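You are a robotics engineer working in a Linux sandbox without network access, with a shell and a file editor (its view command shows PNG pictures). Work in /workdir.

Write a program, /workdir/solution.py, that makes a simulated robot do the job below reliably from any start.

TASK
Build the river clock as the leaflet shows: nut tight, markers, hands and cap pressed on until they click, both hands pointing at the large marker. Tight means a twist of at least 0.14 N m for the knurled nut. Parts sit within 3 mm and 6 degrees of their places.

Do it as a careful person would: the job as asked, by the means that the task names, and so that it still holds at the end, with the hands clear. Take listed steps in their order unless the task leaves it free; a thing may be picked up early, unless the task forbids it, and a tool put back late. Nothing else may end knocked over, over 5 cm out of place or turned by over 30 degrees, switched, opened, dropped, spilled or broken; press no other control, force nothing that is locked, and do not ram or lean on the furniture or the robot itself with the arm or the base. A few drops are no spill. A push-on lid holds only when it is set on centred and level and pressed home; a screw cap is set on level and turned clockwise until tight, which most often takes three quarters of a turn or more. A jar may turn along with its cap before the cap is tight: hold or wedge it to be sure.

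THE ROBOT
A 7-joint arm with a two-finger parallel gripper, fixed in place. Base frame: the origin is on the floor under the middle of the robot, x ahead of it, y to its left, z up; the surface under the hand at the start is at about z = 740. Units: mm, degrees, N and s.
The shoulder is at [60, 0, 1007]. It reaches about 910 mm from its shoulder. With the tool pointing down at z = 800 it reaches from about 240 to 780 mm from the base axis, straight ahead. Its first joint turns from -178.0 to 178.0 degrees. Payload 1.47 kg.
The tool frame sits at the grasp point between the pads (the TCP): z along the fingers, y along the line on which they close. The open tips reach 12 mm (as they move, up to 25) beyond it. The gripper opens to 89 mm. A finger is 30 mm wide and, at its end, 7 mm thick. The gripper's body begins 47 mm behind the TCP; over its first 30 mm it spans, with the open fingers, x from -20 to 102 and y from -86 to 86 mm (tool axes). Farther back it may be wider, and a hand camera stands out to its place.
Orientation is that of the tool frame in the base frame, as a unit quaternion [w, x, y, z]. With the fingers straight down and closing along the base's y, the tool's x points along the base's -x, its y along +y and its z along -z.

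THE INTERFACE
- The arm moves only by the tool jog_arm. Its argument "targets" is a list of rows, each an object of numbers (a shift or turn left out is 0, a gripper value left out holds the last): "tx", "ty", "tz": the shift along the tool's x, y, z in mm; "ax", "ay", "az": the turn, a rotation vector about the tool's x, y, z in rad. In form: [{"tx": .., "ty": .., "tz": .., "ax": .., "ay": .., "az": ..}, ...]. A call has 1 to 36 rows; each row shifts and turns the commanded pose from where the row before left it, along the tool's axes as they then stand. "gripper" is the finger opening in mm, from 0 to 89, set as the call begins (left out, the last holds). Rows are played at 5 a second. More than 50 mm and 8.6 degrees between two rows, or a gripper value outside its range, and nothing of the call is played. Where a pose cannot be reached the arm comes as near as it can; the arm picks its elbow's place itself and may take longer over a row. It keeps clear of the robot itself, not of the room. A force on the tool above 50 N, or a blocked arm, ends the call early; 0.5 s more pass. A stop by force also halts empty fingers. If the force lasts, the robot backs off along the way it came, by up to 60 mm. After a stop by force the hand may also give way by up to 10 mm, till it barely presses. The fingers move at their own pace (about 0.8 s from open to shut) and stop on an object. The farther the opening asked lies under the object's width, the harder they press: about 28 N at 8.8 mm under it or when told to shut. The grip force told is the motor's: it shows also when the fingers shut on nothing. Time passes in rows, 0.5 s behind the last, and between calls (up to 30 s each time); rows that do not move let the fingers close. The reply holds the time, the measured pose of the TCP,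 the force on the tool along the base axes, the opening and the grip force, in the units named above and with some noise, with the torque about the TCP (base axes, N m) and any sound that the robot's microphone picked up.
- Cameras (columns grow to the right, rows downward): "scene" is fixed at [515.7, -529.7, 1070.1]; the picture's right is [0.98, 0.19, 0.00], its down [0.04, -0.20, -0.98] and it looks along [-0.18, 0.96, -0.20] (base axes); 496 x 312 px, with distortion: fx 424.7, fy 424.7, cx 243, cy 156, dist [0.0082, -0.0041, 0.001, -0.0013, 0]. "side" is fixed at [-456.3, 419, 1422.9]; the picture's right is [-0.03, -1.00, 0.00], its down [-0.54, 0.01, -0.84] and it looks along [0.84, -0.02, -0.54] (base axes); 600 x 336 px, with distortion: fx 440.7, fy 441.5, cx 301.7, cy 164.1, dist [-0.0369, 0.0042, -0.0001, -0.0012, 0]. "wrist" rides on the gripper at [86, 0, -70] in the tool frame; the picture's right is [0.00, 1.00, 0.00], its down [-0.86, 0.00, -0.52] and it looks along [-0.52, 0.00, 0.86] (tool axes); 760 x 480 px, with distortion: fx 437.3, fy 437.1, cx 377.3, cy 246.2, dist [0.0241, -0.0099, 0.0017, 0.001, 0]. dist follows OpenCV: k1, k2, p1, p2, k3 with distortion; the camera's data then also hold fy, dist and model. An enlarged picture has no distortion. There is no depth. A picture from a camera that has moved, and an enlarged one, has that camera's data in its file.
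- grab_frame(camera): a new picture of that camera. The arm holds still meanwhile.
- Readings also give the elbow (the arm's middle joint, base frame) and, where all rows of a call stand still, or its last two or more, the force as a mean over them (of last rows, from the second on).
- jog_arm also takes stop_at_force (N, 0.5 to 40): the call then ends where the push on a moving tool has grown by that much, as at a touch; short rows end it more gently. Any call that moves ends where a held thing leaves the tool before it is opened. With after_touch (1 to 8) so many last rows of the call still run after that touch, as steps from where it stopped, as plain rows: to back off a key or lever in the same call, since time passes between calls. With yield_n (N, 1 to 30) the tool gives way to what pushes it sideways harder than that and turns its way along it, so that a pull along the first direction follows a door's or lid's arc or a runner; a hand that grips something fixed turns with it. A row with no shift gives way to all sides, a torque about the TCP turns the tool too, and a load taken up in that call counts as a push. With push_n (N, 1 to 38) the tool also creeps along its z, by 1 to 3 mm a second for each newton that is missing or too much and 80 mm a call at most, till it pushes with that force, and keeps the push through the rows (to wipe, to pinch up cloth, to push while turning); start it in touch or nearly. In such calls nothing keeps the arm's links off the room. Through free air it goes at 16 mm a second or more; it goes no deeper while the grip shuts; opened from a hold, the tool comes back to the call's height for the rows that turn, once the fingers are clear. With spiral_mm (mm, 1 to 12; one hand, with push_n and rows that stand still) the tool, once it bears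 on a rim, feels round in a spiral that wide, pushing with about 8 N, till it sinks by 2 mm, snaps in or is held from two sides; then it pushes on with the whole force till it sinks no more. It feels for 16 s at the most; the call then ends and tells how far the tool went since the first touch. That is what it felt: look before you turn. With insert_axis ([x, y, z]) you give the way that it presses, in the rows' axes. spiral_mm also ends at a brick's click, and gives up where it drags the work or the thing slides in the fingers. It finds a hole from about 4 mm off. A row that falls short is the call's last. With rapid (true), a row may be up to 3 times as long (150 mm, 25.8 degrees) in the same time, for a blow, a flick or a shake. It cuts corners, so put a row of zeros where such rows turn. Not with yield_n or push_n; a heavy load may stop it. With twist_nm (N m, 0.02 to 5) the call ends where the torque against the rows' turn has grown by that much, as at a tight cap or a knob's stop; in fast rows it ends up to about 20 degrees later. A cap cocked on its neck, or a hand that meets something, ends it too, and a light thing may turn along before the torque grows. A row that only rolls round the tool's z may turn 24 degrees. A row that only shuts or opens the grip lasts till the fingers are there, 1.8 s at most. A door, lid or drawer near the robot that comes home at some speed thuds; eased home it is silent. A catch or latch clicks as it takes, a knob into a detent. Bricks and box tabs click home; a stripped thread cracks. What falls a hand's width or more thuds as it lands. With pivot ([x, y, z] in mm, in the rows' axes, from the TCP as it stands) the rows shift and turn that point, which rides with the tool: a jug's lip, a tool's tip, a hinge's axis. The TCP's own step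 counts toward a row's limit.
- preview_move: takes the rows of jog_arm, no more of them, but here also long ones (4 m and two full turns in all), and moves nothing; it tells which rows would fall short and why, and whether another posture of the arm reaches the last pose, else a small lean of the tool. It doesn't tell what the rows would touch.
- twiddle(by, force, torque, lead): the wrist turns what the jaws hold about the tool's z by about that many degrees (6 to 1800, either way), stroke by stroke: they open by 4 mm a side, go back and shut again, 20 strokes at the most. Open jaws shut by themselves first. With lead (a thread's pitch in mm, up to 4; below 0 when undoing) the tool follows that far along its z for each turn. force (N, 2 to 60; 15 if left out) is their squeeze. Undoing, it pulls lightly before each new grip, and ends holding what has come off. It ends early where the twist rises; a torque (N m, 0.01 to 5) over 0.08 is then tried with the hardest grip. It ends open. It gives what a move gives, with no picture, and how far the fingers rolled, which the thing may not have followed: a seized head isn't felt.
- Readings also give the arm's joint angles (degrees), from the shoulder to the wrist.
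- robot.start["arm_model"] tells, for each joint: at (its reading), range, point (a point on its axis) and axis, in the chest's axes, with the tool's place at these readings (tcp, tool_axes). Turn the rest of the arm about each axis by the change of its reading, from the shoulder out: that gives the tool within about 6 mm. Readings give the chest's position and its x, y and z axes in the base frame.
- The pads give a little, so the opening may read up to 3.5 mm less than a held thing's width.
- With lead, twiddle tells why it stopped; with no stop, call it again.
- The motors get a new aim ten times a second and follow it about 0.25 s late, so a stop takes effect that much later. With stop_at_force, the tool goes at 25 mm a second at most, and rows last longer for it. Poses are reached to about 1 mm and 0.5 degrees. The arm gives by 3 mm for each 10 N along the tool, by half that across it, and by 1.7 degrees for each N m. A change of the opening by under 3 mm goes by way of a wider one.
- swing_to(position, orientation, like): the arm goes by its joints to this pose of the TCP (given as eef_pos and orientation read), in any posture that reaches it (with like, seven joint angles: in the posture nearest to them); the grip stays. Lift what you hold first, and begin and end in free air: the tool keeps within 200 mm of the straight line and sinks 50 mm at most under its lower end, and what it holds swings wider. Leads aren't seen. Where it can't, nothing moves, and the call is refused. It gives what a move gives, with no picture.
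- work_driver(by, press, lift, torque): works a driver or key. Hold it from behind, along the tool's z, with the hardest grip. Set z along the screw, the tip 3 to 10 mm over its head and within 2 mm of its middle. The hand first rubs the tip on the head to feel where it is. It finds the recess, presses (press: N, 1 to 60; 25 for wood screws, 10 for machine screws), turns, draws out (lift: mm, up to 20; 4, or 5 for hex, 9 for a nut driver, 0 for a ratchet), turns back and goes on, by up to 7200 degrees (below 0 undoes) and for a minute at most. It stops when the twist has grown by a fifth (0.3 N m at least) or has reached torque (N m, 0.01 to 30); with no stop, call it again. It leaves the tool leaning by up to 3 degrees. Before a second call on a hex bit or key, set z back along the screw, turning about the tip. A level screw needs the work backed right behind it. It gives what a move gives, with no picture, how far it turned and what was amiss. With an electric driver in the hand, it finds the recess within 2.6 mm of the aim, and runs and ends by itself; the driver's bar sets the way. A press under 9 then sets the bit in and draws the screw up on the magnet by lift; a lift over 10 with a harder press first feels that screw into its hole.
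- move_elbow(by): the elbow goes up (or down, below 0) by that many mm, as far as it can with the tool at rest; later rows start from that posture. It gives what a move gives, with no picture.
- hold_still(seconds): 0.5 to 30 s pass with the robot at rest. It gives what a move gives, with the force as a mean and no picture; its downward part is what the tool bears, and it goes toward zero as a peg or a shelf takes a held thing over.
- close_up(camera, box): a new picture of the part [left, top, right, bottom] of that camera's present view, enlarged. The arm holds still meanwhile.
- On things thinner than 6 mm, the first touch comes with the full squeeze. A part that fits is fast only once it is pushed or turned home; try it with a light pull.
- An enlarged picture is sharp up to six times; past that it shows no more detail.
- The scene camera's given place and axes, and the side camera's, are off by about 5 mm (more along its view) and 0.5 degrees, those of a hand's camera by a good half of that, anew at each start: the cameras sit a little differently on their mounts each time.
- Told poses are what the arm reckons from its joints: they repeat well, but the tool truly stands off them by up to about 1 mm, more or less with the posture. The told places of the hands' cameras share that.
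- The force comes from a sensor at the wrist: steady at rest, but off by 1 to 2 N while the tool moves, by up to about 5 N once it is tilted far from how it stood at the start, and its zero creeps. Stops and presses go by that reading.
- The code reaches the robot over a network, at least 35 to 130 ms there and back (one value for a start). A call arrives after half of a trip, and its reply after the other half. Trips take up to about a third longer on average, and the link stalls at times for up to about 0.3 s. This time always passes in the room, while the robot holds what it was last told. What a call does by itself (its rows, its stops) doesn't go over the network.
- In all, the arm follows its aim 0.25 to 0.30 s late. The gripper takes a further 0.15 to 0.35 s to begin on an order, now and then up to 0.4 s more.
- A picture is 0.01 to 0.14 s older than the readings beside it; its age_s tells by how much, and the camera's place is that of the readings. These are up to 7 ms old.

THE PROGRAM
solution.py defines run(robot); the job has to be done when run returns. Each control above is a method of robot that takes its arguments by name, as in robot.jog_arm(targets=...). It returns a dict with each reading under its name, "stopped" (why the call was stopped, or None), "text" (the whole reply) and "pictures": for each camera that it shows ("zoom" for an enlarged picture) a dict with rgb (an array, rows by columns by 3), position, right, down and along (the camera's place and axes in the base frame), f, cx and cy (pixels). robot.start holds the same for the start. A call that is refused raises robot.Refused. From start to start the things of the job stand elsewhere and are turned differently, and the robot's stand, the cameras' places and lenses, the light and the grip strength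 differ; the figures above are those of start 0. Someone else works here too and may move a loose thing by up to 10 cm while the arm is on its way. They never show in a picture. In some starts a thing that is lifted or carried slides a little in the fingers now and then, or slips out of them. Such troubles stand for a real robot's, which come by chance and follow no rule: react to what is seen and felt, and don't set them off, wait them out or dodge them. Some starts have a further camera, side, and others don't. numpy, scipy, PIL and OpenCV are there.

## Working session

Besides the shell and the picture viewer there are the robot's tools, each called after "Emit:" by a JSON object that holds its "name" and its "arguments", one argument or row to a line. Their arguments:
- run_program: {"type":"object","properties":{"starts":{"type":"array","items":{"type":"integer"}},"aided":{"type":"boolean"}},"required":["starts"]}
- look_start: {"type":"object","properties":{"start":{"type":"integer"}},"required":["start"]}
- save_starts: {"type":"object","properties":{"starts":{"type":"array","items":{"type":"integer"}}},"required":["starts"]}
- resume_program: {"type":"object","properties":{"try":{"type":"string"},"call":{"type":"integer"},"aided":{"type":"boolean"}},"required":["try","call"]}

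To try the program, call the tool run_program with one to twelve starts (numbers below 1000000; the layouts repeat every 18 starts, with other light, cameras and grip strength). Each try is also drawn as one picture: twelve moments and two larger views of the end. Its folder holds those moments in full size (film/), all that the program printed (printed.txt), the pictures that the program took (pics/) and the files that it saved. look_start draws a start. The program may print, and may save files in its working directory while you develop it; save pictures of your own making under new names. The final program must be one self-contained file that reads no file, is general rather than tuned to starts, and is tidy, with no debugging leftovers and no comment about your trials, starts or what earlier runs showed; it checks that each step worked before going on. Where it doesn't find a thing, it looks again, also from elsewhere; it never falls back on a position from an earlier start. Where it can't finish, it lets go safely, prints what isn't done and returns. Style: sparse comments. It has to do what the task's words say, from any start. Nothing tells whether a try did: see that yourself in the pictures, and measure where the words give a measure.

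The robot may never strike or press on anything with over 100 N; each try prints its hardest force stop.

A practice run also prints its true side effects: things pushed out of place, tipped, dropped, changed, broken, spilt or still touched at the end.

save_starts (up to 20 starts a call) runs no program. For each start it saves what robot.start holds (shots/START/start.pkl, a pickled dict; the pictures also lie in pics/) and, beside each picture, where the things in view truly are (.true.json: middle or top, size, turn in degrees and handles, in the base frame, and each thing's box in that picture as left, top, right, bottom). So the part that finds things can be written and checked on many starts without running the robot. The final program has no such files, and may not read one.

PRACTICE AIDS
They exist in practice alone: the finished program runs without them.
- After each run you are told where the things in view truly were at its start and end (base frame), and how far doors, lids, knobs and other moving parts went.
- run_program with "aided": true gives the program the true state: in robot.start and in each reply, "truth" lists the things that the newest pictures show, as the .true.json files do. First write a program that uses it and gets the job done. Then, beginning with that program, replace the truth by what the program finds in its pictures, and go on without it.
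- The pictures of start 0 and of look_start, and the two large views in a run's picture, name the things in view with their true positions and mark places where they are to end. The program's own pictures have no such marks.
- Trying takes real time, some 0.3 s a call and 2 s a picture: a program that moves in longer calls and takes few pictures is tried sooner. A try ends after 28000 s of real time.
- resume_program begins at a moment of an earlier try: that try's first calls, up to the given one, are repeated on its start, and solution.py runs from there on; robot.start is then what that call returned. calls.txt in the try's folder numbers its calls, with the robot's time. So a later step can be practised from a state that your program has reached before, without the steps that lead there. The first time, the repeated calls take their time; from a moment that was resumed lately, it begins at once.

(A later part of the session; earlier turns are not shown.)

```bash
cd /workdir/bak1; cat f_bench.py g_face.py
```

```text
Grasp = namedtuple('Grasp', 'pos yaw lean width opening')


def find_dot(view, point):
    """Pixel of the white dot within a few mm of the point, or None."""
    offsets = grid((0, 0), 5, .25, 0)
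    radius = apart(offsets, 0)
    for attempt in range(3):
        pixels = view.project(point + offsets)
        if not view.inside(pixels).all():
            return None
        patch = view.sample(pixels, view.rgb).min(2)
        if attempt == 0:
            point = point + offsets[np.unravel_index(cv2.GaussianBlur(patch, (0, 0), 6).argmax(), patch.shape)]
            continue
        high, low = np.median(patch[radius < 1.3]), np.median(patch[(radius > 3.7) & (radius < 5)])
        if high < 1.2 * low + 2:
            return None
        weight = ramp((patch - low) / (high - low), .3, .7) * (radius < 4)
        point = point + (weight[..., None] * offsets).sum((0, 1)) / weight.sum()
    return view.project(point) if 14 < weight.sum() / 16 < 27 else None


class Bench:
    """What stands where, and how the arm gets about among it."""

    def __init__(self, robot):
        self.arm = Arm(robot)
        self.things = []
        self.held = None
        self.colour = None
        self.free = np.zeros((0, 3))
        self.surveys = 0
        self.blanks = []

    def one(self, kind):
        return next((t for t in self.things if t.kind == kind), None)

    def hull(self, width):
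        points = tool_points(width)
        if self.held is None:
            return points
        shape = SHAPES[self.held.kind]
        load = shell(*[(-shape.width / 2, shape.width / 2)] * 2, (0, shape.height), 10)
        if self.held.kind in HANDS:
            load = np.vstack([load, line((0, 0, 0), (55, 0, 0), 8)[:, :3]])
        return np.vstack([points, self.held.pos + load @ self.held.axes.T])

    def clearance(self, pos, axes, width, skip=()):
        distance, depth = gaps([t for t in self.things if t not in skip], pos + tool_points(width) @ axes.T)
        return np.where(depth > -1.5, distance, 99).min()

    def floor(self, points):
        supports = [t for t in self.things if t.kind in ('jig', 'block', 'face')]
        flat = np.reshape(points, (-1, 3))
        distance, depth = gaps(supports, flat)
        return np.where(distance < 0, depth + flat[:, 2:], TABLE).max(1).reshape(np.shape(points)[:-1])

    def go(self, pos, axes, width=None, margin=11., skip=None):
        """Travel as low as the things on the way allow, turning the way that the wrist can."""
        arm, (start, turn) = self.arm, self.arm.aim
        (yaw, lean), (yaw_end, lean_end) = yaw_and_lean(turn), yaw_and_lean(axes)
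        azimuth, azimuth_end = arm.kin.azimuth(start), arm.kin.azimuth(pos)
        spin = azimuth_end - azimuth + wrap(yaw_end - azimuth_end) - wrap(yaw - azimuth)
        rows = max(1, math.ceil(apart(pos, start) / (25 if self.held else 40)), math.ceil(math.hypot(spin, lean_end - lean) / 8.4))
        poses = [(start + (pos - start) * s, upright(yaw + spin * s, lean + (lean_end - lean) * s)) for s in np.linspace(0, 1, 3 * rows + 1)]
        hull, lows = self.hull(max(arm.width, width or 0)), []
        for p, r in poses:
            points = p + hull @ r.T
            distance, depth = gaps([t for t in self.things if t is not skip or apart(p, pos) > 12], points)
            lows.append(p[2] + max(np.where(distance < margin, depth, -999).max(), TABLE - points[:, 2].min()) + margin)
        lows = ndimage.maximum_filter1d(np.array(lows), 7)
        lows = np.minimum(np.maximum.accumulate(lows), np.maximum.accumulate(lows[::-1])[::-1])
        route = [(at_height(p, max(p[2], low)), r) for (p, r), low in zip(poses, lows)][::3]
        route = route[:1] * (2 if route[0][0][2] > start[2] + 2 else 0) + route[1:]
        if route[-1][0][2] > pos[2] + 2:
            route.append(route[-1])
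        options = {} if width is None else {'gripper': float(width)}
        if not arm.jog(route + [(pos, axes)], rest=1, **options):
            raise Trouble(f'the arm stopped on its way: {arm.reply["stopped"] or "out of reach"}')
        arm.true_up()

    def swing_is_clear(self, joints, pos, axes, width):
        goal = self.arm.kin.posture(pos, axes)
        if goal is None:
            return False
        for s in np.linspace(0, 1, 25):
            p, r, _, _ = self.arm.kin.forward(joints + (goal - joints) * s)
            points = p + self.hull(width) @ r.T
            if points[:, 2].min() < TABLE + 90 or any(touches(t, points, 35) for t in self.things):
                return False
        return True

    def change_posture(self, pos, axes, width=None):
        """Swing to a pose with the wrist set another way, high up and away from the leaflet."""
        arm, jig = self.arm, self.one('jig')
        start, turn = arm.aim
        for height, back in ((930, 0), (960, 50), (1000, 100), (1060, 60), (1100, 130), (1150, 0)):
            before, after = (at_height(p - back * jig.axes[:, 1], max(p[2], height)) for p in (start, pos))
            joints = arm.kin.solve(before, turn, arm.joints)
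            if joints is not None and self.swing_is_clear(joints, after, axes, arm.width) and arm.kin.margin([(after, axes), (pos, axes)]) > 5:
                options = {} if width is None else {'gripper': float(width)}
                if arm.move(before, **options) and arm.swing(after, axes) and arm.move(pos, axes, rest=1):
                    arm.true_up()
                    return True
        return False

    def viewpoint(self, target, yaw, lean, distance):
        """Pose that has the target in the middle of the picture, or as nearly as the arm reaches."""
        axes, (place, turn) = upright(yaw, lean), self.arm.lens_place
        pos = target - axes @ (place + distance * turn[:, 2])
        for _ in range(20):
            if self.arm.kin.reaches(pos, axes):
                break
            pos = pos - 15 * heading(self.arm.kin.azimuth(pos))
        return pos, axes

    def overhead(self, target, yaw):
        return self.viewpoint(at_height(target, TABLE), yaw, 31, 500)

    def find_jig(self):
        arm = self.arm
        azimuth = arm.kin.azimuth(arm.pos)
        arm.move(at_height(arm.pos, 1130), gripper=89.)
        for turn in (15, 45, 75, -15, -45, 105, -75, 135, -105):
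            centre = arm.kin.shoulder + 500 * heading(azimuth + turn)
            if abs(azimuth + turn) < 140 and arm.swing(*self.overhead(centre, azimuth + turn)):
                view = arm.look()
                score, pos, yaw = Survey([view]).find(PATTERNS['jig'], at_height(centre, 756), 400, 6.)
                if score > .7:
                    self.colour = bench_colour(view)
                    self.things.append(Thing('jig', at_height(pos, TABLE + 12), rot_z(yaw)))
                    return
        raise Trouble('the jig is not in sight')

    def survey(self):
        """Look over the whole bench, each time from other places."""
        jig, views = self.one('jig'), []
        x, y = ((0, 0), (70, -70), (-70, 70))[self.surveys % 3]
        self.surveys += 1
        for along in (370, 120, -140):
            self.go(*self.overhead(jig.spot(along + x, y), jig.yaw + 90), width=89)
            views.append(self.arm.look())
        self.map_fixtures(Survey(views))
        if not self.arm.mount.any() and self.one('face'):
            self.calibrate()
            for view in views:
                view.correct(self.arm.mount)
            self.map_fixtures(Survey(views), ('jig', 'leaflet', 'block', 'movement'))
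        self.map_parts(Survey(views))

    def map_fixtures(self, survey, kinds=('jig', 'leaflet', 'face', 'block', 'movement')):
        # kind: height of what is seen, height of the foot, grid step, least score
        searches = {'jig': (16, 12, 6, .7), 'leaflet': (0, 0, 6, .72), 'face': (38, 24, 6, .55), 'block': (17, 0, 6, .4), 'movement': (18, 0, 5, .6)}
        for kind in kinds:
            known, (seen, foot, step, least) = self.one(kind), searches[kind]
            if known and known.fitted:
                continue
            centre = at_height(self.one('jig').spot(0 if kind == 'jig' else 70, 0), TABLE + seen)
            score, pos, yaw = survey.find(PATTERNS[kind], centre, {'jig': 30, 'leaflet': 330}.get(kind, 520), step)
            if known and kind == 'face':
                yaw = known.yaw + wrap(yaw - known.yaw, 180)
            if score > least:
                self.things = [t for t in self.things if t is not known] + [Thing(kind, at_height(pos, TABLE + foot), rot_z(yaw))]
            elif known and kind == 'movement':
                self.things.remove(known)

    def map_parts(self, survey):
        before = [t for t in self.things if t.kind in SHAPES and t.kind != 'movement' and not t.fitted]
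        self.things = [t for t in self.things if t not in before]
        jig = self.one('jig')
        points = grid(jig.spot(70, 0), 520, 2., TABLE)
        points[..., 2] = self.floor(points) + 8
        bare = ndimage.maximum_filter(points[..., 2], 9) < TABLE + 9
        allowed = np.all([apart(points, jig.spot(*spot)) > 9 for a, b in CORNERS for spot in ((88 * a, 2.5 + 85.5 * b), (50 * a, 50 * b))], 0)

        def metal(t):
            return np.maximum(shiny(t), pale(t) * bare)

        def exclude(thing, margin):
            allowed[gaps([thing], points.reshape(-1, 3))[0].min(1).reshape(allowed.shape) < margin] = False

        def add(kind, place, yaw=0.):
            self.things.append(Thing(kind, at_height(place, self.floor(place)), rot_z(yaw)))
            exclude(self.things[-1], 5)

        for thing in self.things:
            if thing.kind == 'leaflet':
                x, y, _ = np.moveaxis((points - thing.pos) @ thing.axes, 2, 0)
                allowed &= (y < -8) | (np.abs(x) > 222 + y / 4)
            elif thing.kind in ('face', 'movement', 'rest') and not thing.fitted:
                exclude(thing, 9)
            elif thing.kind == 'movement':
                allowed &= apart(points, thing.pos) > 20
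            elif thing.kind in SHAPES:
                exclude(thing, 4)
        for blank in self.blanks:
            allowed &= apart(points, blank) > 8
        nut = Pattern(20, 1, [(metal, band(6.5, 10.5), 1), (metal, band(0, 3), -.5), (metal, band(15, 19), -1)])
        stud = Pattern(20, 1, [(metal, band(0, 5.5), 1), (metal, band(11, 15), -1), (wooden, band(13, 19), .3)])
        raised = points[..., 2] - 8 - TABLE
        for kind, pattern, where, least in (('washer', PATTERNS['washer'], True, .7), ('washer', PATTERNS['washer'], raised == 17, .25),
                                            ('washer', PATTERNS['washer'], True, .45), ('nut', nut, True, .42)):
            for _, place in [] if self.one(kind) else survey.peaks(pattern, points, allowed & where, least, 20, 1):
                add(kind, place)
        hubs = survey.peaks(PATTERNS['hub'], points, allowed & (np.abs(raised - 14) > 6), .25, 14, 7)
        matches = [(*survey.find(PATTERNS[kind], hub - 4 * UP, 2, 2.), kind) for _, hub in hubs for kind in HANDS if not self.one(kind)]
        for score, place, yaw, kind in sorted(matches, key=lambda m: -m[0]):
            if score > .45 and not self.one(kind) and all(apart(place, t.pos) > 10 for t in self.things if t.kind in HANDS):
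                add(kind, place, yaw)
        washer = self.one('washer')
        if washer and not washer.fitted and washer.pos[2] == TABLE + 17:
            washer.pos = survey.near(PATTERNS['washer'], at_height(washer.pos, TABLE + 28), 6, 1., [0])[1] - 2 * UP
        wanted = 5 - sum(t.kind in STUDS for t in self.things)
        for rank, (score, place) in enumerate(survey.peaks(stud, points, allowed, .45, 13, wanted + 2)):
            same = [t for t in before if t.kind in STUDS and apart(t.middle, place) < 5]
            if rank < wanted or score > .75:
                self.things += same[:1] or [Thing('stud', at_height(place, self.floor(place)))]
        coarse = points[::4, ::4]
        self.free = coarse[ndimage.uniform_filter(survey.shares([bench], coarse)[0], 11) > .9] - 8 * UP

    def sight_dots(self, view, face):
        """The face's dots that the picture shows, as places on the face and pixels."""
        _, top, yaw = Survey([view], self.colour).near(PATTERNS['dots'], face.spot(0, 0, 14), 14, 1., face.yaw + np.arange(-12, 12.1, 1.5))
        pixels = [find_dot(view, top + dot @ rot_z(yaw).T) for dot in DOTS]
        seen = [k for k, p in enumerate(pixels) if p is not None]
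        if len(seen) < 4:
            return []
        face.pos, face.axes = top - 14 * UP, rot_z(yaw)
        return [(view, DOTS[seen], np.array([pixels[k] for k in seen]))]

    def fit_dots(self, face, sights, free_mount=False):
        """Fit the face's pose, and the camera's mount if it is free, to sighted dots; False if they don't agree."""
        top, scale = face.spot(0, 0, 14), free_mount * np.array([8, 8, 8, .8, .8, .8])

        def misfit(x):
            for view, _, _ in sights:
                view.correct(self.arm.mount + scale * x[4:])
            return np.concatenate([(view.project(top + x[:3] + dots @ rot_z(face.yaw + x[3]).T) - pixels).ravel()
                                   for view, dots, pixels in sights] + [x[2:3] * (1 if free_mount else .3), x[4:]])

        fit = least_squares(misfit, np.zeros(10), loss='soft_l1', f_scale=.3)
        if not sights or np.percentile(np.abs(fit.fun[:-7]), 80) > .7:
            return False
        face.pos, face.axes = face.pos + fit.x[:3], rot_z(face.yaw + fit.x[3])
        self.arm.mount = self.arm.mount + scale * fit.x[4:]
        return True

    def calibrate(self):
        """Find how the hand camera sits from views of the face's dots, and which side of the face is the flat."""
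        face, sights = self.one('face'), []
        azimuth = self.arm.kin.azimuth(face.pos)
        for turn, aside in ((125, 0), (0, -75), (0, 75), (-125, 0), (-60, 0), (60, 0)):
            self.go(*self.viewpoint(face.spot(0, 0, 14) + aside * heading(azimuth - 90) - abs(aside) / 3 * heading(azimuth),
                                    azimuth + turn, 0, 230), width=89)
            sights += self.sight_dots(self.arm.look(), face)
            if len(sights) >= 4 and self.fit_dots(face, sights, free_mount=True):
                survey = Survey([s[0] for s in sights], self.colour)
                scores = [survey.near(PATTERNS['twelve'], face.spot(0, 0, 14), 1, 1., [face.yaw + turn])[0] for turn in (0, 180)]
                face.axes = rot_z(face.yaw + 180 * np.argmax(scores))
                return
        raise Trouble('the dots on the face cannot be made out')

    def plan_grasp(self, thing, yaws=None, tips=None, leans=(0, 12, 22, 32, 42), offsets=(0, -7, 7), whole=None):
        """The reachable grasp with the most room round the fingers, upright where that is possible."""
        shape, kin = SHAPES[thing.kind], self.arm.kin
        azimuth, current = kin.azimuth(thing.pos), yaw_and_lean(self.arm.aim[1])[0]
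        yaws = azimuth + np.arange(-135, 136, 7.5) if yaws is None else [y for y in yaws if abs(wrap(y - azimuth)) < 150]
        low, tips = thing.middle[2] - (shape.width if thing.lies else shape.height) / 2, shape.tips if tips is None else tips
        for lean in leans:
            options = []
            for yaw, offset in product(yaws, offsets if lean == 0 or thing.kind in ('movement', 'bush') else [-12.5]):
                axes = upright(yaw, lean)
                width = shape.height if thing.lies and abs(axes[:, 1] @ thing.axes[:, 2]) > .7 else shape.width
                height = max(tips, min(tips, 2) + (15 + offset) * math.sin(math.radians(lean))) + .7
                pos = at_height(thing.middle, low + height) - axes @ [offset, 0, tip_reach(width)]
                for gap in (13, 7):
                    room = self.clearance(pos, axes, width + gap, [thing, whole])
                    cost = abs(wrap(yaw - azimuth)) / 120 + abs(wrap(yaw - current)) / 240 + abs(offset) / 4 + (gap < 10)
                    if room > -1:
                        options.append((min(room, 4.5) - cost, Grasp(pos, yaw, lean, width, width + gap)))
                    if room > 4.5:
                        break
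            for _, grasp in sorted(options, key=lambda o: -o[0])[:12]:
                axes = upright(grasp.yaw, lean)
                if kin.reaches(grasp.pos, axes) and kin.reaches(grasp.pos + 55 * UP, axes):
                    return grasp
        return None

    def close_ups(self, target, yaw, lean, distance, half, width):
        """Enlarged pictures of the target from two sides, the last with the camera toward yaw if there is room."""
        current, azimuth = yaw_and_lean(self.arm.aim[1])[0], self.arm.kin.azimuth(target)
        side = math.copysign(1, wrap(current - azimuth) - wrap(yaw - azimuth))
        poses = []
        for turn in np.array([0, 70, -70, 40, -40, 100, -100]) * side:
            options = (self.viewpoint(target, yaw + turn, lean, distance + more) for more in (0, 40, 90))
            if len(poses) < 2 and abs(wrap(yaw - azimuth) + turn) < 155:
                poses += islice((pose for pose in options if self.clearance(*pose, width) > 8), 1)
        if not poses:
            raise Trouble('there is no room for a close look')
        views = []
        for pose in poses[::-1]:
            self.go(*pose, width=width)
            views.append(self.arm.close_up(target, half))
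        return views


class Pinch:
    """A hold on the face's rim from the side; angle is round the face, and the fingers point a little past its middle."""

    def __init__(self, angle, side):
        self.angle, self.side, self.out = angle, side, heading(angle)
        aside = 12 * side * heading(angle - 90)
        self.edge = aside + self.out * min(84., (74 + aside[1]) / max(-self.out[1], .1))
        self.hold = self.pose(np.zeros(3), np.eye(3))

    def pose(self, pos, axes, dip=0., width=14., back=0., gap=0.):
        """Tool pose with the lower pad under the rim of a face at that pose."""
        tool = axes @ sideways(self.angle + 180, dip, self.side)
        up = tool[:, 1] * self.side
        return pos + axes @ (self.edge + back * self.out) + up * (width / 2 - gap) + tool[:, 2] * (21 - tip_reach(width)), tool

    def carrying(self, pos, axes):
        return pos + axes @ self.hold[0], axes @ self.hold[1]

    def tipped(self, face, tilt, slide):
        """The face's pose when this side is raised: it pivots on the far edge of its rest and slides away."""
        edge = self.edge @ rot_z(REST_TURN)
        normal, reach = (heading(0), 48) if abs(edge[0]) / 48 > abs(edge[1]) / 60 else (heading(90), 60)
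        away = face.axes @ rot_z(REST_TURN) @ normal * -np.sign(normal @ edge)
        pivot, turn = face.pos + UP + reach * away, rot(np.cross(UP, away), tilt)
        return pivot + turn @ (-reach * away - face.axes @ self.out * slide), turn @ face.axes

    def picking(self, face):
        """Poses to come down, slide under the rim, lift it, close in, and raise the face."""
        def lifted(tilt, dip, width, **more):
            return self.pose(*self.tipped(face, tilt, tilt), dip - tilt, width, **more)

        before, tool = lifted(0, 32, 36, back=40, gap=2)
        last = lifted(12, 14.5, 22)
        return ([(before + 130 * UP, tool), (before + 25 * UP, tool)], [(before, tool), lifted(0, 32, 36, gap=2)],
                [lifted(tilt, 32 - 2 * tilt, 36) for tilt in (0, 2, 4, 6, 8)], [last],
                [(last[0] + 20 * UP, last[1]), self.pose(at_height(face.pos, 845), face.axes, back=-12)])

    def placing(self, shaft, axes):
        """Poses to thread the face on, tilted so that the knuckles stay high, and to slip out from under it."""
        over, *thread = [self.carrying(shaft + height * UP, axes @ rot(np.cross(self.out, UP), tilt))
                         for height, tilt in ((76, 0), (60, 6), (50, 9), (42.5, 9))]
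        yaw = bearing(over[1][:, 2])
        return [over], thread, [(thread[-1][0] + rise * UP - back * heading(yaw), sideways(yaw, dip, self.side))
                                for rise, dip, back in ((1, 14, 15), (-2, 17, 25), (3, 17, 40), (95, 17, 46))]


def rim_gradients(views, angles, slopes):
    """Changes of tone along and across the rim, on a fan of rays in the plane of the pinch; later views take over."""
    rays = np.stack(np.broadcast_arrays(np.sin(angles)[:, None], slopes, np.cos(angles)[:, None]), -1) @ views[0].tool[1].T
    gradients = np.zeros((2, *rays.shape), np.float32)
    for view in views:
        pixels = view.project(view.pos + 100 * rays)
        seen = view.inside(pixels, 4)
        gradients[:, seen] = np.array(np.gradient(view.sample(pixels, view.tone), axis=(0, 1)))[:, seen]
    return gradients


def sight_rim(views, pos, axes):
    """The pose of a pinched face near the given one, from how thick its rim looks and from the marks on it."""
    tool, angles, slopes = views[0].tool[1], np.arange(-1.04, -.02, .0008), np.arange(-.12, .12, .0005)
    along, across = rim_gradients(views, angles, slopes)

    def strength(gradient, size):
        return np.linalg.norm(ndimage.uniform_filter1d(gradient, size, axis=0), axis=-1) ** .5

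    left, marks, right = (strength(along[:, np.abs(slopes - s) < .015].mean(1), 3) for s in (-.1, 0, .1))
    x, z, turn = (a.ravel() for a in np.meshgrid(np.arange(-9, 7, .4), np.arange(-6, 15, .4), np.arange(-10, 10.1, .4)))
    # Places in the plane are complex numbers: the tool's z and x, from the camera.
    plane = tool[:, 2] + 1j * tool[:, 0]
    centre, flat = (pos - views[0].pos) @ plane + z + 1j * x, -axes[:, 1] @ plane * np.exp(1j * np.radians(turn))
    score = -.1 * (turn / 10) ** 2
    bands, halves = np.flatnonzero((angles > -.56) & (angles < -.1))[::25], np.arange(.035, .08, .0001)
    lines = np.arange(-.04, .04, .00025)[:, None, None] + halves[:, None] * np.array([-1, -.893, .893, 1])
    for angle, edges in zip(angles[bands], strength(across, 15)[bands]):
        c, n = centre * np.exp(-1j * angle), flat * np.exp(-1j * angle)
        to_flat = (n.real < -.2) * ((c * n.conj()).real + 73.2) / np.minimum(n.real, -.2)
        depth = np.maximum(c.real - np.sqrt(np.maximum(84.2 ** 2 - c.imag ** 2, 0)), to_flat)
        score += np.interp(7.05 / depth, halves, np.interp(lines, slopes, edges).mean(2).max(0)) * 20 / len(bands)
    for mark in (3.8, 28.6, 180.7, 211.7, 240.5, 299.5):
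        out = flat * np.exp(1j * math.radians(mark - 270) * (axes[:, 2] @ tool[:, 1]))
        score += np.interp(np.angle(centre + 85 * out), angles, marks, 0, 0) * ((centre * out.conj()).real < -100)
    for side in (-1, 1):
        out = np.exp(1j * (np.angle(centre) + side * np.arccos(-85 / np.abs(centre))))
        cut = np.abs(np.angle(out / flat)) < math.radians(29.5)
        corner = np.max([side * np.angle(centre + 85 * flat * np.exp(1j * math.radians(a))) for a in (-29.5, 29.5)], 0)
        score += 2 * np.interp(np.where(cut, side * corner, np.angle(centre + 85 * out)), angles, np.minimum(marks - np.minimum(left, right), .2), 0, 0)
    best = score.argmax()
    return pos + tool @ [x[best], 0, z[best]], rot(tool[:, 1], turn[best]) @ axes
```

```bash
cd /workdir/bak1; cat h_hand.py
```

```text
class Handler(Bench):
    """Takes parts, carries them and sets them down."""

    def __init__(self, robot):
        super().__init__(robot)
        self.keep_out = np.zeros((0, 3))
        self.grasp = None
        self.seat = None

    def choose_grasp(self, thing):
        """A grasp, and whether it serves the part's next step or only moves it to a better place."""
        shape, plan = SHAPES[thing.kind], partial(self.plan_grasp, thing)
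        if thing.lies:
            along = bearing(thing.axes[:, 2])
            grasp = plan([along], .5, (0,), [-15 if shape.height > 10 else -13.5])
            return (grasp, True) if grasp else (plan(along + np.arange(0, 360, 90), .5), False)
        if thing.leans:
            yaws = bearing(thing.axes[:, 2]) + np.array([0, 180, 15, -15, 165, 195])
            if thing.kind == 'movement':
                return self.plan_grasp(Thing('bush', thing.spot(0, 0, 25), thing.axes), yaws, whole=thing), False
            return next(filter(None, (plan(yaws, tips) for tips in shape.tips + np.array([0, 2, 4]))), None), False
        if not thing.standing:
            grasp = plan(tips=2, leans=(0,), offsets=[-11])
            return (grasp, True) if grasp else (plan(tips=2), False)
        if thing.kind == 'washer':
            if thing.pos[2] < self.floor(thing.pos) + 5:
                return plan(tips=-2.2), True
            across = self.one('block').yaw + 90
            return plan([across, across + 180]) or plan(across + np.array([-15, 15, 165, 195])), True
        yaws = thing.yaw + np.arange(0, 360, 90) if thing.kind == 'movement' else None
        offsets = (0,) if thing.kind in ('movement', 'nut') + HANDS else (0, -7, 7)
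        grasp = plan([thing.yaw] if thing.kind in HANDS else yaws, leans=(0,), offsets=offsets)
        return (grasp, True) if grasp else (plan(yaws, 3 if thing.kind in HANDS else None), False)

    def locate(self, thing, views):
        """Refine the part's pose from close pictures; False if it isn't there."""
        floor = float(self.floor(thing.middle))
        if thing.kind in STUDS + ('stud', 'nut'):
            floors = [floor, floor - 7] if floor == TABLE + 17 and thing.kind != 'nut' else [floor]
            found = identify(views, ['nut'] if thing.kind == 'nut' else STUDS, thing.middle, floors)
            if found:
                thing.kind, thing.pos, thing.axes = found.kind, found.pos, found.axes
            return found is not None
        height, least = {'movement': (18, .5), 'washer': (2, .25)}.get(thing.kind, (4, .5))
        yaws = {'washer': [0], 'movement': thing.yaw + np.arange(-15, 16, 3)}.get(thing.kind, np.arange(0, 360, 4))
        survey = Survey(views, None if thing.kind in HANDS and floor == TABLE else self.colour)
        score, pos, yaw = survey.near(PATTERNS[thing.kind], thing.pos + height * UP, 10, 1., yaws)
        rises = {'washer': [0, floor - thing.pos[2]], 'movement': [0, 6] if floor > TABLE else [0]}.get(thing.kind, [0])
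        fit = max((fit_edges(views, SHAPES[thing.kind].edges, pos + (rise - height) * UP, rot_z(yaw), [3, 3, .7, 0, 0, 6 * (len(yaws) > 1)])
                   for rise in set(rises)), key=lambda f: f.share)
        if score < least or fit.share < .45:
            leaning = fit_leaning(views, thing.kind, pos + (SHAPES[thing.kind].height / 2 - height) * UP, yaw)
            if leaning.share > max(.5, fit.share + .08):
                fit = leaning
            elif score < least or fit.share < .4:
                return False
        thing.pos, thing.axes = fit.pos, fit.axes
        return True

    def inspect(self, thing):
        """Look at a part from close by; one that isn't there is struck off, and the bench searched anew."""
        grasp, _ = self.choose_grasp(thing)
        yaw, lean = (grasp.yaw, grasp.lean) if grasp else (self.arm.kin.azimuth(thing.pos), 12)
        ahead, height, distance, half = {'movement': (0, 25, 200, 55), 'hour hand': (12, 4, 170, 34),
                                         'minute hand': (18, 4, 170, 40)}.get(thing.kind, (0, 0, 165, 25))
        target = thing.spot(ahead, 0, height) if height else thing.middle
        if self.locate(thing, self.close_ups(target, yaw, lean, distance, half, max(SHAPES[thing.kind].width + 13, 40))):
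            return True
        self.things.remove(thing)
        self.blanks.append(thing.middle)
        if thing.kind != 'stud' or sum(t.kind in STUDS + ('stud',) for t in self.things) < 5:
            self.survey()
        return False

    def take(self, thing, grasp):
        arm, axes = self.arm, upright(grasp.yaw, grasp.lean)
        self.go(at_height(grasp.pos, max(grasp.pos[2], thing.top + tip_reach(grasp.opening)) + 5), axes, width=grasp.opening, skip=thing)
        if abs(arm.width - grasp.opening) > 2:
            arm.grip(grasp.opening)
        low = (grasp.pos + tool_points(grasp.opening) @ axes.T)[:, 2].min() - self.floor(thing.middle)
        if low < 0 or (grasp.lean and low < 5):
            arm.feel([(grasp.pos - (low + 4) * UP, axes)], 2.5, step=2)
            arm.rise(1., rest=1)
        else:
            arm.feel([(grasp.pos, axes)], 3.5, step=5, rest=1)
        if arm.pos[2] - grasp.pos[2] > 4.5:
            raise Trouble(f'the fingers met something beside the {thing.kind}')
        if abs(arm.grip(0) - grasp.width) > 3:
            raise Trouble(f'the fingers missed the {thing.kind}')
        pos, turn = (thing.pos - arm.pos) @ arm.axes, arm.axes.T @ thing.axes
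        if thing.kind == 'movement' and thing.standing:
            turn = axes.T @ rot_z(grasp.yaw)
        self.things.remove(thing)
        self.held, self.grasp = Thing(thing.kind, pos, turn), grasp
        self.held.pos[1] -= self.held.middle[1]
        self.seat = self.sight_hold()
        arm.rise(22, step=12)

    def holding(self):
        return self.held is not None and self.arm.width > self.grasp.width - 3

    def sight_hold(self):
        """How far the held part seems to be under its place in the fingers, and how far turned."""
        arm, held, shape = self.arm, self.held, SHAPES[self.held.kind]
        pos, axes = arm.pos + arm.axes @ held.pos, arm.axes @ held.axes
        half = {'movement': 50, 'hour hand': 36, 'minute hand': 46}.get(held.kind, 20)
        view = arm.close_up(pos + axes @ [12 * (held.kind in HANDS), 0, shape.height / 2], half)
        fit = max((fit_edges([view], shape.edges, pos - drop * UP, axes, [.15, .4, 1.2, 0, 0, 3 * (held.kind in HANDS)], (1.3, .7, .4), arm.axes)
                   for drop in (-2.5, 0, 2.5, 5, 7.5)), key=lambda f: f.share - .01 * abs(pos[2] - f.pos[2]))
        return np.array([pos[2] - fit.pos[2], wrap(bearing(fit.axes[:, 0]) - bearing(axes[:, 0]))])

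    def has_slid(self):
        now = self.sight_hold()
        return min(now[0], now[0] - self.seat[0]) > 3 or min(abs(now[1]), abs(now[1] - self.seat[1])) > 3

    def tool_for(self, spot, yaw, lean=None):
        """Tool pose, its camera toward yaw, at which the held part rests on the spot."""
        axes = upright(yaw, self.grasp.lean if lean is None else lean)
        part = Thing(self.held.kind, spot, axes @ self.held.axes)
        return spot + (SHAPES[part.kind].height / 2 if part.standing else part.depth) * UP - axes @ self.held.middle, axes

    def twist(self):
        """Which way the held part points, against the tool's yaw."""
        axes = upright(0, self.grasp.lean) @ self.held.axes
        return bearing(axes[:, 2 if abs(axes[2, 2]) < .5 else 0])

    def best_yaw(self, foot, yaws):
        azimuth, fitted = self.arm.kin.azimuth(foot), [t for t in self.things if t.fitted]
        for yaw in yaws:
            pos, axes = self.tool_for(foot, yaw)
            if abs(wrap(yaw - azimuth)) < 140 and self.clearance(pos, axes, self.grasp.width + 10, fitted) > 15 and self.arm.kin.reaches(pos, axes):
                return yaw
        raise Trouble(f'no way to bring the {self.held.kind} to its place')

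    def lower(self, foot, yaw, above, slack):
        """Bring the held part down to its place from that height, feeling for the way in; gives how high it ends."""
        arm, (pos, axes) = self.arm, self.tool_for(foot, yaw)
        self.go(pos + (above + 8) * UP, axes)
        if self.holding() and self.has_slid():
            raise Trouble(f'the {self.held.kind} slid in the fingers')
        arm.move(pos + (above + 5) * UP, axes, rest=1)
        arm.true_up()
        arm.feel([(pos - 3 * UP, axes)], 3.)
        for _ in range(3):
            if self.holding() and arm.pos[2] - pos[2] > slack and not arm.snapped():
                arm.jog([], rest=4, push_n=9., spiral_mm=3., insert_axis=[float(v) for v in -arm.axes[2]])
                arm.aim = arm.pos, arm.aim[1]
        if not self.holding():
            raise Trouble(f'the {self.held.kind} slipped out of the fingers')
        return arm.pos[2] - pos[2]

    def let_go(self, spot):
        """Take the load off, open and rise; gives the part as it is taken to stand."""
        arm, held = self.arm, self.held
        if arm.push > 2:
            arm.move(at_height(arm.aim[0], arm.pos[2] + .3), rest=2)
        thing = Thing(held.kind, spot, rot_z(bearing(arm.axes @ held.axes[:, 0])))
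        self.held = None
        self.things.append(thing)
        arm.grip(self.grasp.width + 10)
        arm.rise(25, step=12)
        return thing

    def set_down(self, spot, yaw, lean=None):
        pos, axes = self.tool_for(spot, yaw, lean)
        self.go(pos + 16 * UP, axes)
        self.arm.feel([(pos - 2.5 * UP, axes)], 2.5, step=3)
        self.let_go(spot)

    def free_spots(self):
        """Bare places on the bench within easy reach, best first."""
        spots, jig = self.free, self.one('jig')
        reach = apart(spots, self.arm.kin.shoulder)
        room = gaps(self.things, spots)[0].min(1) - 25 * (self.held.kind in HANDS + ('movement',))
        for point in self.keep_out:
            room = np.minimum(room, apart(spots, point))
        cost = apart(spots, self.arm.pos) / 4 + apart(spots, jig.spot(170, -40)) / 4 + np.maximum(np.abs(reach - 470), 110) - 9 * np.minimum(room, 50)
        return spots[np.argsort(cost)[:200:5]]

    def set_aside(self):
        arm, turn = self.arm, wrap(self.twist()) / 2 * (self.held.kind in HANDS + STUDS)
        for spot in self.free_spots():
            yaw = arm.kin.azimuth(spot) - turn
            pos, axes = self.tool_for(spot, yaw)
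            if self.clearance(pos, axes, self.grasp.width + 14) > 12 and arm.kin.reaches(pos, axes):
                return self.set_down(spot, yaw)
        raise Trouble('no room on the bench')

    def tip_over(self, spots, leans):
        """Set the held part down with the gripper leaning far over, which turns the part by as much."""
        arm, hull = self.arm, tool_points(self.grasp.width + 10)
        for lean, spot, turn in product(leans, spots, (60, -60, 80, -80, 45, -45, 100, -100)):
            yaw = arm.kin.azimuth(spot) + turn
            pos, axes = self.tool_for(spot, yaw, lean)
            path = [self.tool_for(spot + 45 * UP, yaw, angle) for angle in np.linspace(0, lean, 12)]
            if (self.clearance(pos, axes, self.grasp.width + 10) > 6 and (pos + hull @ axes.T)[:, 2].min() > TABLE + 1.5
                    and all(self.clearance(*pose, self.grasp.width + 10) > 10 for pose in path) and arm.kin.margin(path + [(pos, axes)]) > 8):
                self.go(*path[0])
                if not arm.jog(path[1:], turn=6):
                    raise Trouble('the arm was stopped while it leaned over')
                self.set_down(spot, yaw, lean)
                arm.jog(path[::-1])
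                return
        raise Trouble(f'no room to turn the {self.held.kind} over')

    def fetch(self, kind):
        """Find such a part and take it, first moving it or standing it up if it can't be fitted as it is."""
        last_survey = self.surveys + 4
        for _ in range(20):
            if self.surveys > last_survey:
                break
            known = [t for t in self.things if t.kind == kind and not t.fitted]
            unknown = [t for t in self.things if t.kind == 'stud' and kind in STUDS]
            if not known + unknown:
                self.things, self.blanks = [t for t in self.things if t.fitted or t.kind not in STUDS], []
                self.survey()
                continue
            thing = min(known or unknown, key=lambda t: apart(t.pos, self.arm.pos))
            if not self.inspect(thing) or thing.kind != kind:
                continue
            grasp, direct = self.choose_grasp(thing)
            if grasp is None:
                self.make_room(thing)
                continue
            self.take(thing, grasp)
            if not direct:
                self.set_aside()
            elif thing.lies:
                face = self.one('face')
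                self.tip_over([face.spot(47 * x, 47 * y, 14) for x, y in ((1, -1), (-1, -1), (-1, 1), (1, 1))], (86, 81))
            elif not thing.standing:
                self.tip_over(self.free_spots()[:12], [63])
            else:
                return
        raise Trouble(f'no {kind} could be found and taken')

    def move_away(self, thing):
        if self.inspect(thing):
            grasp, _ = self.choose_grasp(thing)
            if grasp is None:
                raise Trouble(f'the {thing.kind} is in the way')
            self.take(thing, grasp)
            self.set_aside()

    def make_room(self, thing):
        near = [t for t in self.things if t.kind in SHAPES and t is not thing and not t.fitted and gaps([t], thing.middle[None])[0].min() < 45]
        if not near:
            raise Trouble(f'the {thing.kind} cannot be taken where it is')
        self.move_away(min(near, key=lambda t: apart(t.middle, thing.middle)))

    def clear(self, in_the_way):
        for _ in range(8):
            things = [t for t in self.things if t.kind in SHAPES and not t.fitted and in_the_way(t)]
            if not things:
                return
            self.move_away(things[0])
        raise Trouble('parts stay in the way')

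    def turn_upright(self):
        arm, jig = self.arm, self.one('jig')
        yaw, lean = yaw_and_lean(arm.axes)
        if abs(arm.axes[2, 1]) > .5:
            if not self.change_posture(*self.viewpoint(jig.spot(0, 0, 32), jig.yaw + 90, 0, 260), 80):
                raise Trouble('the wrist cannot be turned back')
        elif lean > 45:
            arm.move(arm.pos + 30 * UP, upright(yaw))

    def get_free(self):
        """Put down what the fingers still hold and rise."""
        arm = self.arm
        arm.aim = arm.pos, arm.axes
        if not self.holding():
            if self.held and arm.grip(0) > 1.5:
                arm.feel([(arm.pos - 60 * UP, arm.axes)], 2.5)
            self.held = None
            arm.grip(arm.width + 10)
        arm.rise(40, step=10)
        self.turn_upright()
        if self.held:
            self.set_aside()
```

```bash
cd /workdir/bak1; cat h_job.py
```

```text
class Job(Handler):
    """The steps of the leaflet."""
    attempts = 6

    def __init__(self, robot):
        super().__init__(robot)
        self.pinched = []
        self.doubts = []

    def prepare(self):
        self.find_jig()
        for _ in range(3):
            if not all(self.one(kind) for kind in ('face', 'leaflet', 'block')):
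                self.survey()
        if not self.one('face'):
            raise Trouble('the face is not in sight')
        jig = self.one('jig')
        for turn in (0, -40, 40):
            views = self.close_ups(jig.spot(0, 0, 6), jig.yaw + 90 + turn, 0, 185, 62, 89)
            jig.pos, jig.axes, share = fit_edges(views, jig_edges, jig.pos, jig.axes, [3, 3, .5, 0, 0, 2], (3.5, 2, 1.2, .6, .4))
            if share > .4:
                jig.fitted = True
                return
        raise Trouble('the nest cannot be made out')

    def clear_jig(self):
        self.clear(lambda t: t.kind != 'movement' and gaps([self.one('jig')], t.middle[None])[0].min() < 0)

    def seat_movement(self):
        jig = self.one('jig')
        self.clear_jig()
        self.fetch('movement')
        if self.lower(jig.pos, self.best_yaw(jig.pos, jig.yaw + np.array([90, 0, 180])), 10, 3) > 3:
            raise Trouble('the movement does not go into the nest')
        movement = self.let_go(jig.pos)
        views = self.close_ups(jig.spot(0, 0, 30), jig.yaw + 90, 0, 190, 52, 66)
        movement.pos, movement.axes, share = fit_edges(views, movement_edges, jig.pos, jig.axes, [2, 2, .5, 0, 0, 2])
        if share < .4 or apart(movement.pos, jig.pos) > 2.5:
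            raise Trouble('the movement does not sit in the nest')
        movement.pos[2], movement.fitted = jig.pos[2], True

    def sight_face(self, turn=0):
        face = self.one('face')
        self.go(*self.viewpoint(face.spot(0, 0, 14), self.one('jig').yaw + 90 + turn, 0, 215), width=80)
        return self.fit_dots(face, self.sight_dots(self.arm.look(), face))

    def look_at_face(self):
        if not any(self.sight_face(turn) for turn in (0, -60, 60)):
            raise Trouble('the face is not where it was')

    def pinch_path(self, pinch):
        """Poses from over the rest to clear of the jig, each with the fingers' opening."""
        face, movement, axes = self.one('face'), self.one('movement'), self.one('jig').axes
        carry = [pinch.carrying(at_height(face.pos + (movement.pos - face.pos) * s, 840), rot_z(face.yaw + wrap(bearing(axes[:, 0]) - face.yaw) * s))
                 for s in (.33, .66)]
        parts = [*pinch.picking(face), carry, *pinch.placing(movement.pos, axes)]
        return [(*pose, width) for part, width in zip(parts, (36, 36, 36, 22, 14, 14, 14, 14, 23)) for pose in part]

    def rank_pinches(self):
        """Ways to take the face that the arm reaches, with the low points that the gripper sweeps, best first."""
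        face, kin, ranked = self.one('face'), self.arm.kin, []
        fixed = [t for t in self.things if t.kind in ('jig', 'block', 'leaflet')] + [rest_of(face)]
        loose = [t for t in self.things if t.kind in SHAPES and not t.fitted]
        for pinch in (Pinch(angle, side) for angle in range(165, 355, 5) for side in (1, -1)):
            path = self.pinch_path(pinch)
            points = np.vstack([pos + tool_points(width) @ axes.T for pos, axes, width in path])
            points = points[points[:, 2] < TABLE + 42]
            distance, depth = gaps(fixed, points)
            room = np.where(depth > -1, distance, 99).min()
            margin = kin.margin([pose[:2] for pose in path]) if room > 1.5 else -1
            if margin > 5:
                ranked.append((min(margin, 25) + 2 * min(room, 5) - 4 * sum(touches(t, points) for t in loose), pinch, points))
        return [r[1:] for r in sorted(ranked, key=lambda r: -r[0])]

    def reach_for_face(self):
        """Bring the gripper, turned on its side, over the rim of the face."""
        arm, face = self.arm, self.one('face')
        for pinch, points in [r for r in self.rank_pinches() if all(abs(r[0].angle - a) > 7 for a in self.pinched)][:6]:
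            self.keep_out = points[::7]
            self.clear(lambda t: touches(t, points))
            path = [pose[:2] for pose in self.pinch_path(pinch)]
            if self.change_posture(*path[0], 36) and arm.can_follow(path):
                self.pinched.append(pinch.angle)
                if not self.fit_dots(face, self.sight_dots(arm.look(), face)):
                    break
                face.pos[2] = TABLE + 24
                return pinch
        raise Trouble('the face cannot be reached')

    def carry_face(self, pinch):
        """Pinch the face and leave it on the shaft, or else back on its rest."""
        arm = self.arm
        down, under, lift, close, up = pinch.picking(self.one('face'))
        if arm.jog(down, rest=1) and arm.jog(under, step=8, rest=1, stop_at_force=6.):
            arm.jog(lift, turn=5, rest=1)
            arm.grip(22)
            arm.jog(close, turn=5, rest=1)
            if abs(arm.grip(0, rest=3) - 13) < 3:
                if arm.jog(up, step=10, turn=3) and self.thread_face(pinch):
                    return
                if arm.width < 10:
                    arm.jog([(arm.pos - 30 * arm.axes[:, 2] + rise * UP, arm.axes) for rise in (5, 90)], step=15)
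                    raise Trouble('the face slipped out of the fingers')
                arm.jog(up[::-1] + close, step=10, turn=3)
            arm.grip(22)
            arm.jog(lift[-1:], turn=5)
            arm.grip(36)
            arm.jog(lift[::-1], turn=5)
        arm.jog(under[:1] + down[::-1], step=15)
        raise Trouble('the face could not be brought onto the shaft')

    def sight_held_face(self, pinch):
        """Measure how the face sits in the pinch; gives the shaft's foot as the same pictures show it."""
        arm, movement = self.arm, self.one('movement')
        views = [arm.look()] + [arm.enlarge(np.array([377, row]), np.array([127, 80])) for row in (80, 220, 400)]
        axes = arm.axes @ pinch.hold[1].T
        pos, axes = sight_rim(views, arm.pos - axes @ pinch.hold[0], axes)
        pinch.hold = (arm.pos - pos) @ axes, axes.T @ arm.axes
        shaft = fit_edges(views[2:3], turned([(5, 19, 43.5)] + SHAFT[1:], spacing=.3), movement.pos, np.eye(3), [0, 3, 3, 0, 0, 0],
                          (3, 2, 1.2, .6, .4), rot_z(bearing(movement.pos - views[0].pos)))
        return at_height(shaft.pos, movement.pos[2]), heading(bearing(movement.pos - views[0].pos))

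    def thread_face(self, pinch):
        """Lower the held face over the shaft, feeling for it along the line of sight, and slip out from under it."""
        arm, jig, movement = self.arm, self.one('jig'), self.one('movement')
        (pos, tool), = pinch.placing(movement.pos, jig.axes)[0]
        if not arm.jog([(pos + 8 * UP, tool), (pos, tool)], step=20, turn=4, rest=2):
            return False
        arm.true_up()
        shaft, ray = self.sight_held_face(pinch)
        for along in (0, -2.5, 2.5, -5, 5):
            over, thread, leave = pinch.placing(shaft + along * ray, jig.axes)
            arm.jog(over, step=8, turn=3, rest=1)
            arm.true_up()
            short = arm.feel(thread, 4., step=3, turn=2)
            if arm.width < 10:
                return False
            if short < 5:
                face = self.one('face')
                self.things = [t for t in self.things if t.kind != 'rest'] + [rest_of(face)]
                face.pos, face.axes = movement.pos + 18 * UP, jig.axes
                arm.grip(23)
                arm.jog(leave[:3], step=5, turn=3, stop_at_force=8.)
                arm.jog(leave[2:])
                return True
        arm.jog(over, step=8, turn=3)
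        return False

    def face_is_seated(self):
        face, jig = self.one('face'), self.one('jig')
        return (self.sight_face() and apart(face.pos, self.one('movement').pos) < 3 and abs(face.pos[2] - jig.pos[2] - 18) < 1.5
                and abs(wrap(face.yaw - jig.yaw)) < 3.5)

    def square_face(self):
        """Push the flat into line with the sides of the open fingers, just over the fence."""
        arm, jig = self.arm, self.one('jig')
        axes, height = upright(jig.yaw + 90), 29.5 + tip_reach(66)
        self.go(jig.spot(0, -104, height + 22), axes, width=66)
        if arm.move(jig.spot(0, -104, height), step=8, stop_at_force=4.):
            arm.move(jig.spot(0, -87.5, height), step=1.5, stop_at_force=3.)
        arm.jog([(jig.spot(0, -100, height + rise), axes) for rise in (0, 30)], step=10)

    def seat_face(self):
        if apart(self.one('face').pos, self.one('movement').pos) > 15:
            self.clear_jig()
            self.look_at_face()
            if abs(self.one('face').pos[2] - TABLE - 24) > 4:
                raise Trouble('the face is off its rest')
            self.carry_face(self.reach_for_face())
            self.turn_upright()
        for _ in range(3):
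            if self.face_is_seated():
                self.one('face').fitted = True
                return
            self.square_face()
        raise Trouble('the face does not lie on the movement')

    def look_at_shaft(self, stack=(), half=26):
        """Measure the shaft, with the parts that are on it as (radius, bottom, top); gives the pictures."""
        movement, top = self.one('movement'), max([33] + [s[2] for s in stack])
        sections = list(stack) + [(radius, max(low, top), high) for radius, low, high in SHAFT if high > top + 2]
        views = self.close_ups(movement.spot(0, 0, 50), self.one('jig').yaw + 90, 0, 165, half, 50)
        fit = fit_edges(views, turned(sections, spacing=.5), movement.pos, movement.axes, [1.5, 1.5, .4, 0, 0, 0], (1.6, 1, .6, .4))
        if fit.share > .5:
            movement.pos = at_height(fit.pos, movement.pos[2])
        return views

    def record(self, kind, foot):
        """Count the part as fitted, and forget what was taken for it."""
        self.things = [t for t in self.things if t.kind != kind] + [Thing(kind, foot)]
        self.things[-1].fitted = True

    def washer_is_on(self):
        views, foot = self.look_at_shaft(), self.one('movement').spot(0, 0, 32)
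        fit = fit_edges(views, lambda eye: ring(12.5, 2), foot, np.eye(3), [1, 1, 1, 0, 0, 0], (2, 1.2, .6, .4))
        return fit.share > .68 and np.linalg.norm(fit.pos - foot) < 2.5

    def seat_washer(self):
        movement = self.one('movement')
        if not self.washer_is_on():
            self.fetch('washer')
            foot = movement.spot(0, 0, 32)
            if self.lower(foot, self.best_yaw(foot, self.one('jig').yaw + np.array([90, 60, 120, 30])), 39, 9) > 9:
                raise Trouble('the washer does not go on the shaft')
            self.let_go(foot)
            if not self.washer_is_on():
                raise Trouble('the washer does not lie on the face')
        self.record('washer', movement.spot(0, 0, 32))

    def nut_height(self):
        """How high the nut is on the shaft, or None."""
        views, movement = self.look_at_shaft(STACK[:1]), self.one('movement')
        fit = max((fit_edges(views, SHAPES['nut'].edges, movement.spot(0, 0, height), np.eye(3), [.5, .5, 1, 0, 0, 0], (1.3, .7, .4))
                   for height in (34, 36.5, 39, 41.5)), key=lambda f: f.share)
        covered, area = match_outline(views, [brass_mask(view, fit.pos) for view in views], Thing('nut', fit.pos))
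        return fit.pos[2] - movement.pos[2] if covered > .15 * area else None

    def grip_nut(self, yaw):
        """Take a new hold with the wrist wound back."""
        arm, pos = self.arm, self.one('movement').spot(0, 0, 36.6 + tip_reach(22))
        arm.grip(32)
        arm.roll(wrap(yaw - yaw_and_lean(arm.aim[1])[0] - 120) + 120)
        arm.move(pos, upright(yaw), step=10, rest=1)
        arm.true_up()
        arm.move(pos, upright(yaw), rest=3)
        arm.zero()
        if abs(arm.grip(0) - 22) > 2.5:
            raise Trouble('the fingers missed the nut')

    def tighten(self, yaw):
        """Turn on slowly; the fingers ride over the knurl before they could strip the thread. Gives the twist reached."""
        arm, twists = self.arm, []
        self.grip_nut(yaw)
        arm.roll(-160, turn=6)
        for _ in range(14):
            arm.roll(-5, rest=1)
            twists.append(arm.twist)
        return sorted(twists)[-2]

    def seat_nut(self):
        arm, movement = self.arm, self.one('movement')
        yaw, twists = arm.kin.azimuth(movement.pos) + 115, [0]
        if self.nut_height() is None:
            self.fetch('nut')
            if self.lower(movement.spot(0, 0, 39.5), yaw, 32, 3) > 3:
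                raise Trouble('the nut does not reach the thread')
            self.held = None
            arm.rise(-1.5)
            arm.roll(-230, lead=1., twist_nm=.08)
        else:
            self.go(movement.spot(0, 0, 85 + tip_reach(32)), upright(yaw), width=32)
        self.record('nut', movement.spot(0, 0, 34))
        for _ in range(16):
            self.grip_nut(yaw)
            if not arm.roll(-230, lead=1., twist_nm=.08):
                twists.append(self.tighten(yaw))
            if max(twists) > .165 or sum(twist > .1 for twist in twists) == 3:
                break
        arm.grip(32)
        arm.rise(45, step=15)
        height = self.nut_height()
        if max(twists) < .115 or height is None or height > 38:
            raise Trouble('the nut does not get tight')
        self.look_at_face()

    def press_home(self, foot, yaw, above):
        """Press the held part on until it clicks, giving way to what pushes it sideways."""
        arm, kind = self.arm, self.held.kind
        for _ in range(3):
            self.lower(foot, yaw, above, 2.5)
            for _ in range(12):
                if arm.snapped() or arm.push > 20:
                    break
                arm.move(arm.aim[0] + .12 * at_height(arm.force - arm.unloaded[0], 0) - 1.6 * UP, rest=1)
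            if arm.snapped():
                return self.let_go(foot)
            arm.move(at_height(arm.aim[0], arm.pos[2] + above), step=4, stop_at_force=6.)
        raise Trouble(f'the {kind} does not click')

    def is_seated(self, kind, foot, yaw=None):
        shape, azimuth = SHAPES[kind], self.one('jig').yaw + 90
        for turn in (0, -35):
            views = self.close_ups(foot + shape.height / 2 * UP, azimuth + turn, 0, 175, 25 if yaw is None else 55, 50)
            fit = fit_edges(views, shape.edges, foot, rot_z(yaw or 0), [2, 2, 2, 0, 0, 0 if yaw is None else 4])
            if fit.share > .45 and np.linalg.norm(fit.pos - foot) < 3 and abs(wrap(bearing(fit.axes[:, 0]) - (yaw or 0))) < 5:
                return True
        return False

    def click_on(self, kind, foot, above, yaws, yaw=None):
        """Press such a part on at foot, pointing along yaw if that is given; what has clicked is never pulled at."""
        self.fetch(kind)
        part = self.press_home(foot, self.best_yaw(foot, yaws if yaw is None else [yaw - self.twist()]), above)
        if not self.arm.snapped():
            raise Trouble(f'the {kind} came loose again')
        part.fitted = True
        if not self.is_seated(kind, foot, yaw):
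            self.doubts.append(f'the {kind} clicked but is not seen in its place')

    def seat_marker(self, kind, angle):
        self.look_at_face()
        face = self.one('face')
        foot = face.pos + 62 * heading(face.yaw + angle) + 6.7 * UP
        self.click_on(kind, foot, 11, face.yaw + 90 + np.array([0, -30, 30, -60, 60, -90, 90]))

    def seat_hand(self, kind, level):
        self.look_at_face()
        self.look_at_shaft(STACK[1:level])
        height = STACK[level][1]
        self.click_on(kind, self.one('movement').spot(0, 0, height), 71 - height, None, self.one('face').yaw + 90)

    def seat_cap(self):
        self.look_at_shaft(STACK[2:])
        self.click_on('cap', self.one('movement').spot(0, 0, 63.7), 8, self.one('jig').yaw + np.array([90, 60, 120]))

    def steps(self):
        markers = [(f'marker at {hour}', partial(self.seat_marker, 'large marker' if hour == 12 else 'small marker', 90 - 30 * hour))
                   for hour in (3, 6, 9, 12)]
        return [('movement', self.seat_movement), ('face', self.seat_face), ('washer', self.seat_washer), ('nut', self.seat_nut), *markers,
                ('hour hand', partial(self.seat_hand, 'hour hand', 2)), ('minute hand', partial(self.seat_hand, 'minute hand', 3)),
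                ('cap', self.seat_cap)]

    def persist(self, name, step):
        """Try a step until it works, getting free and looking over the bench again after each mishap."""
        for attempt in range(self.attempts):
            try:
                if attempt:
                    self.get_free()
                    self.blanks = []
                    self.survey()
                return step()
            except (Trouble, self.arm.robot.Refused) as trouble:
                print(f'{name}: {trouble}')
        raise Trouble(f'the {name} could not be fitted')

    def withdraw(self):
        for _ in range(3):
            try:
                self.get_free()
                break
            except (Trouble, self.arm.robot.Refused) as trouble:
                print(trouble)
        self.arm.move(at_height(self.arm.aim[0], max(self.arm.aim[0][2], TABLE + 250)))


def run(robot):
    job = Job(robot)
    left = job.steps()
    try:
        job.prepare()
        while left:
            job.persist(*left[0])
            left.pop(0)
        print('; '.join(job.doubts) or 'The clock is built.')
    except (Trouble, robot.Refused) as trouble:
        print(f'Stopped: {trouble}. Not done: {", ".join(name for name, _ in left)}.')
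    job.withdraw()
```

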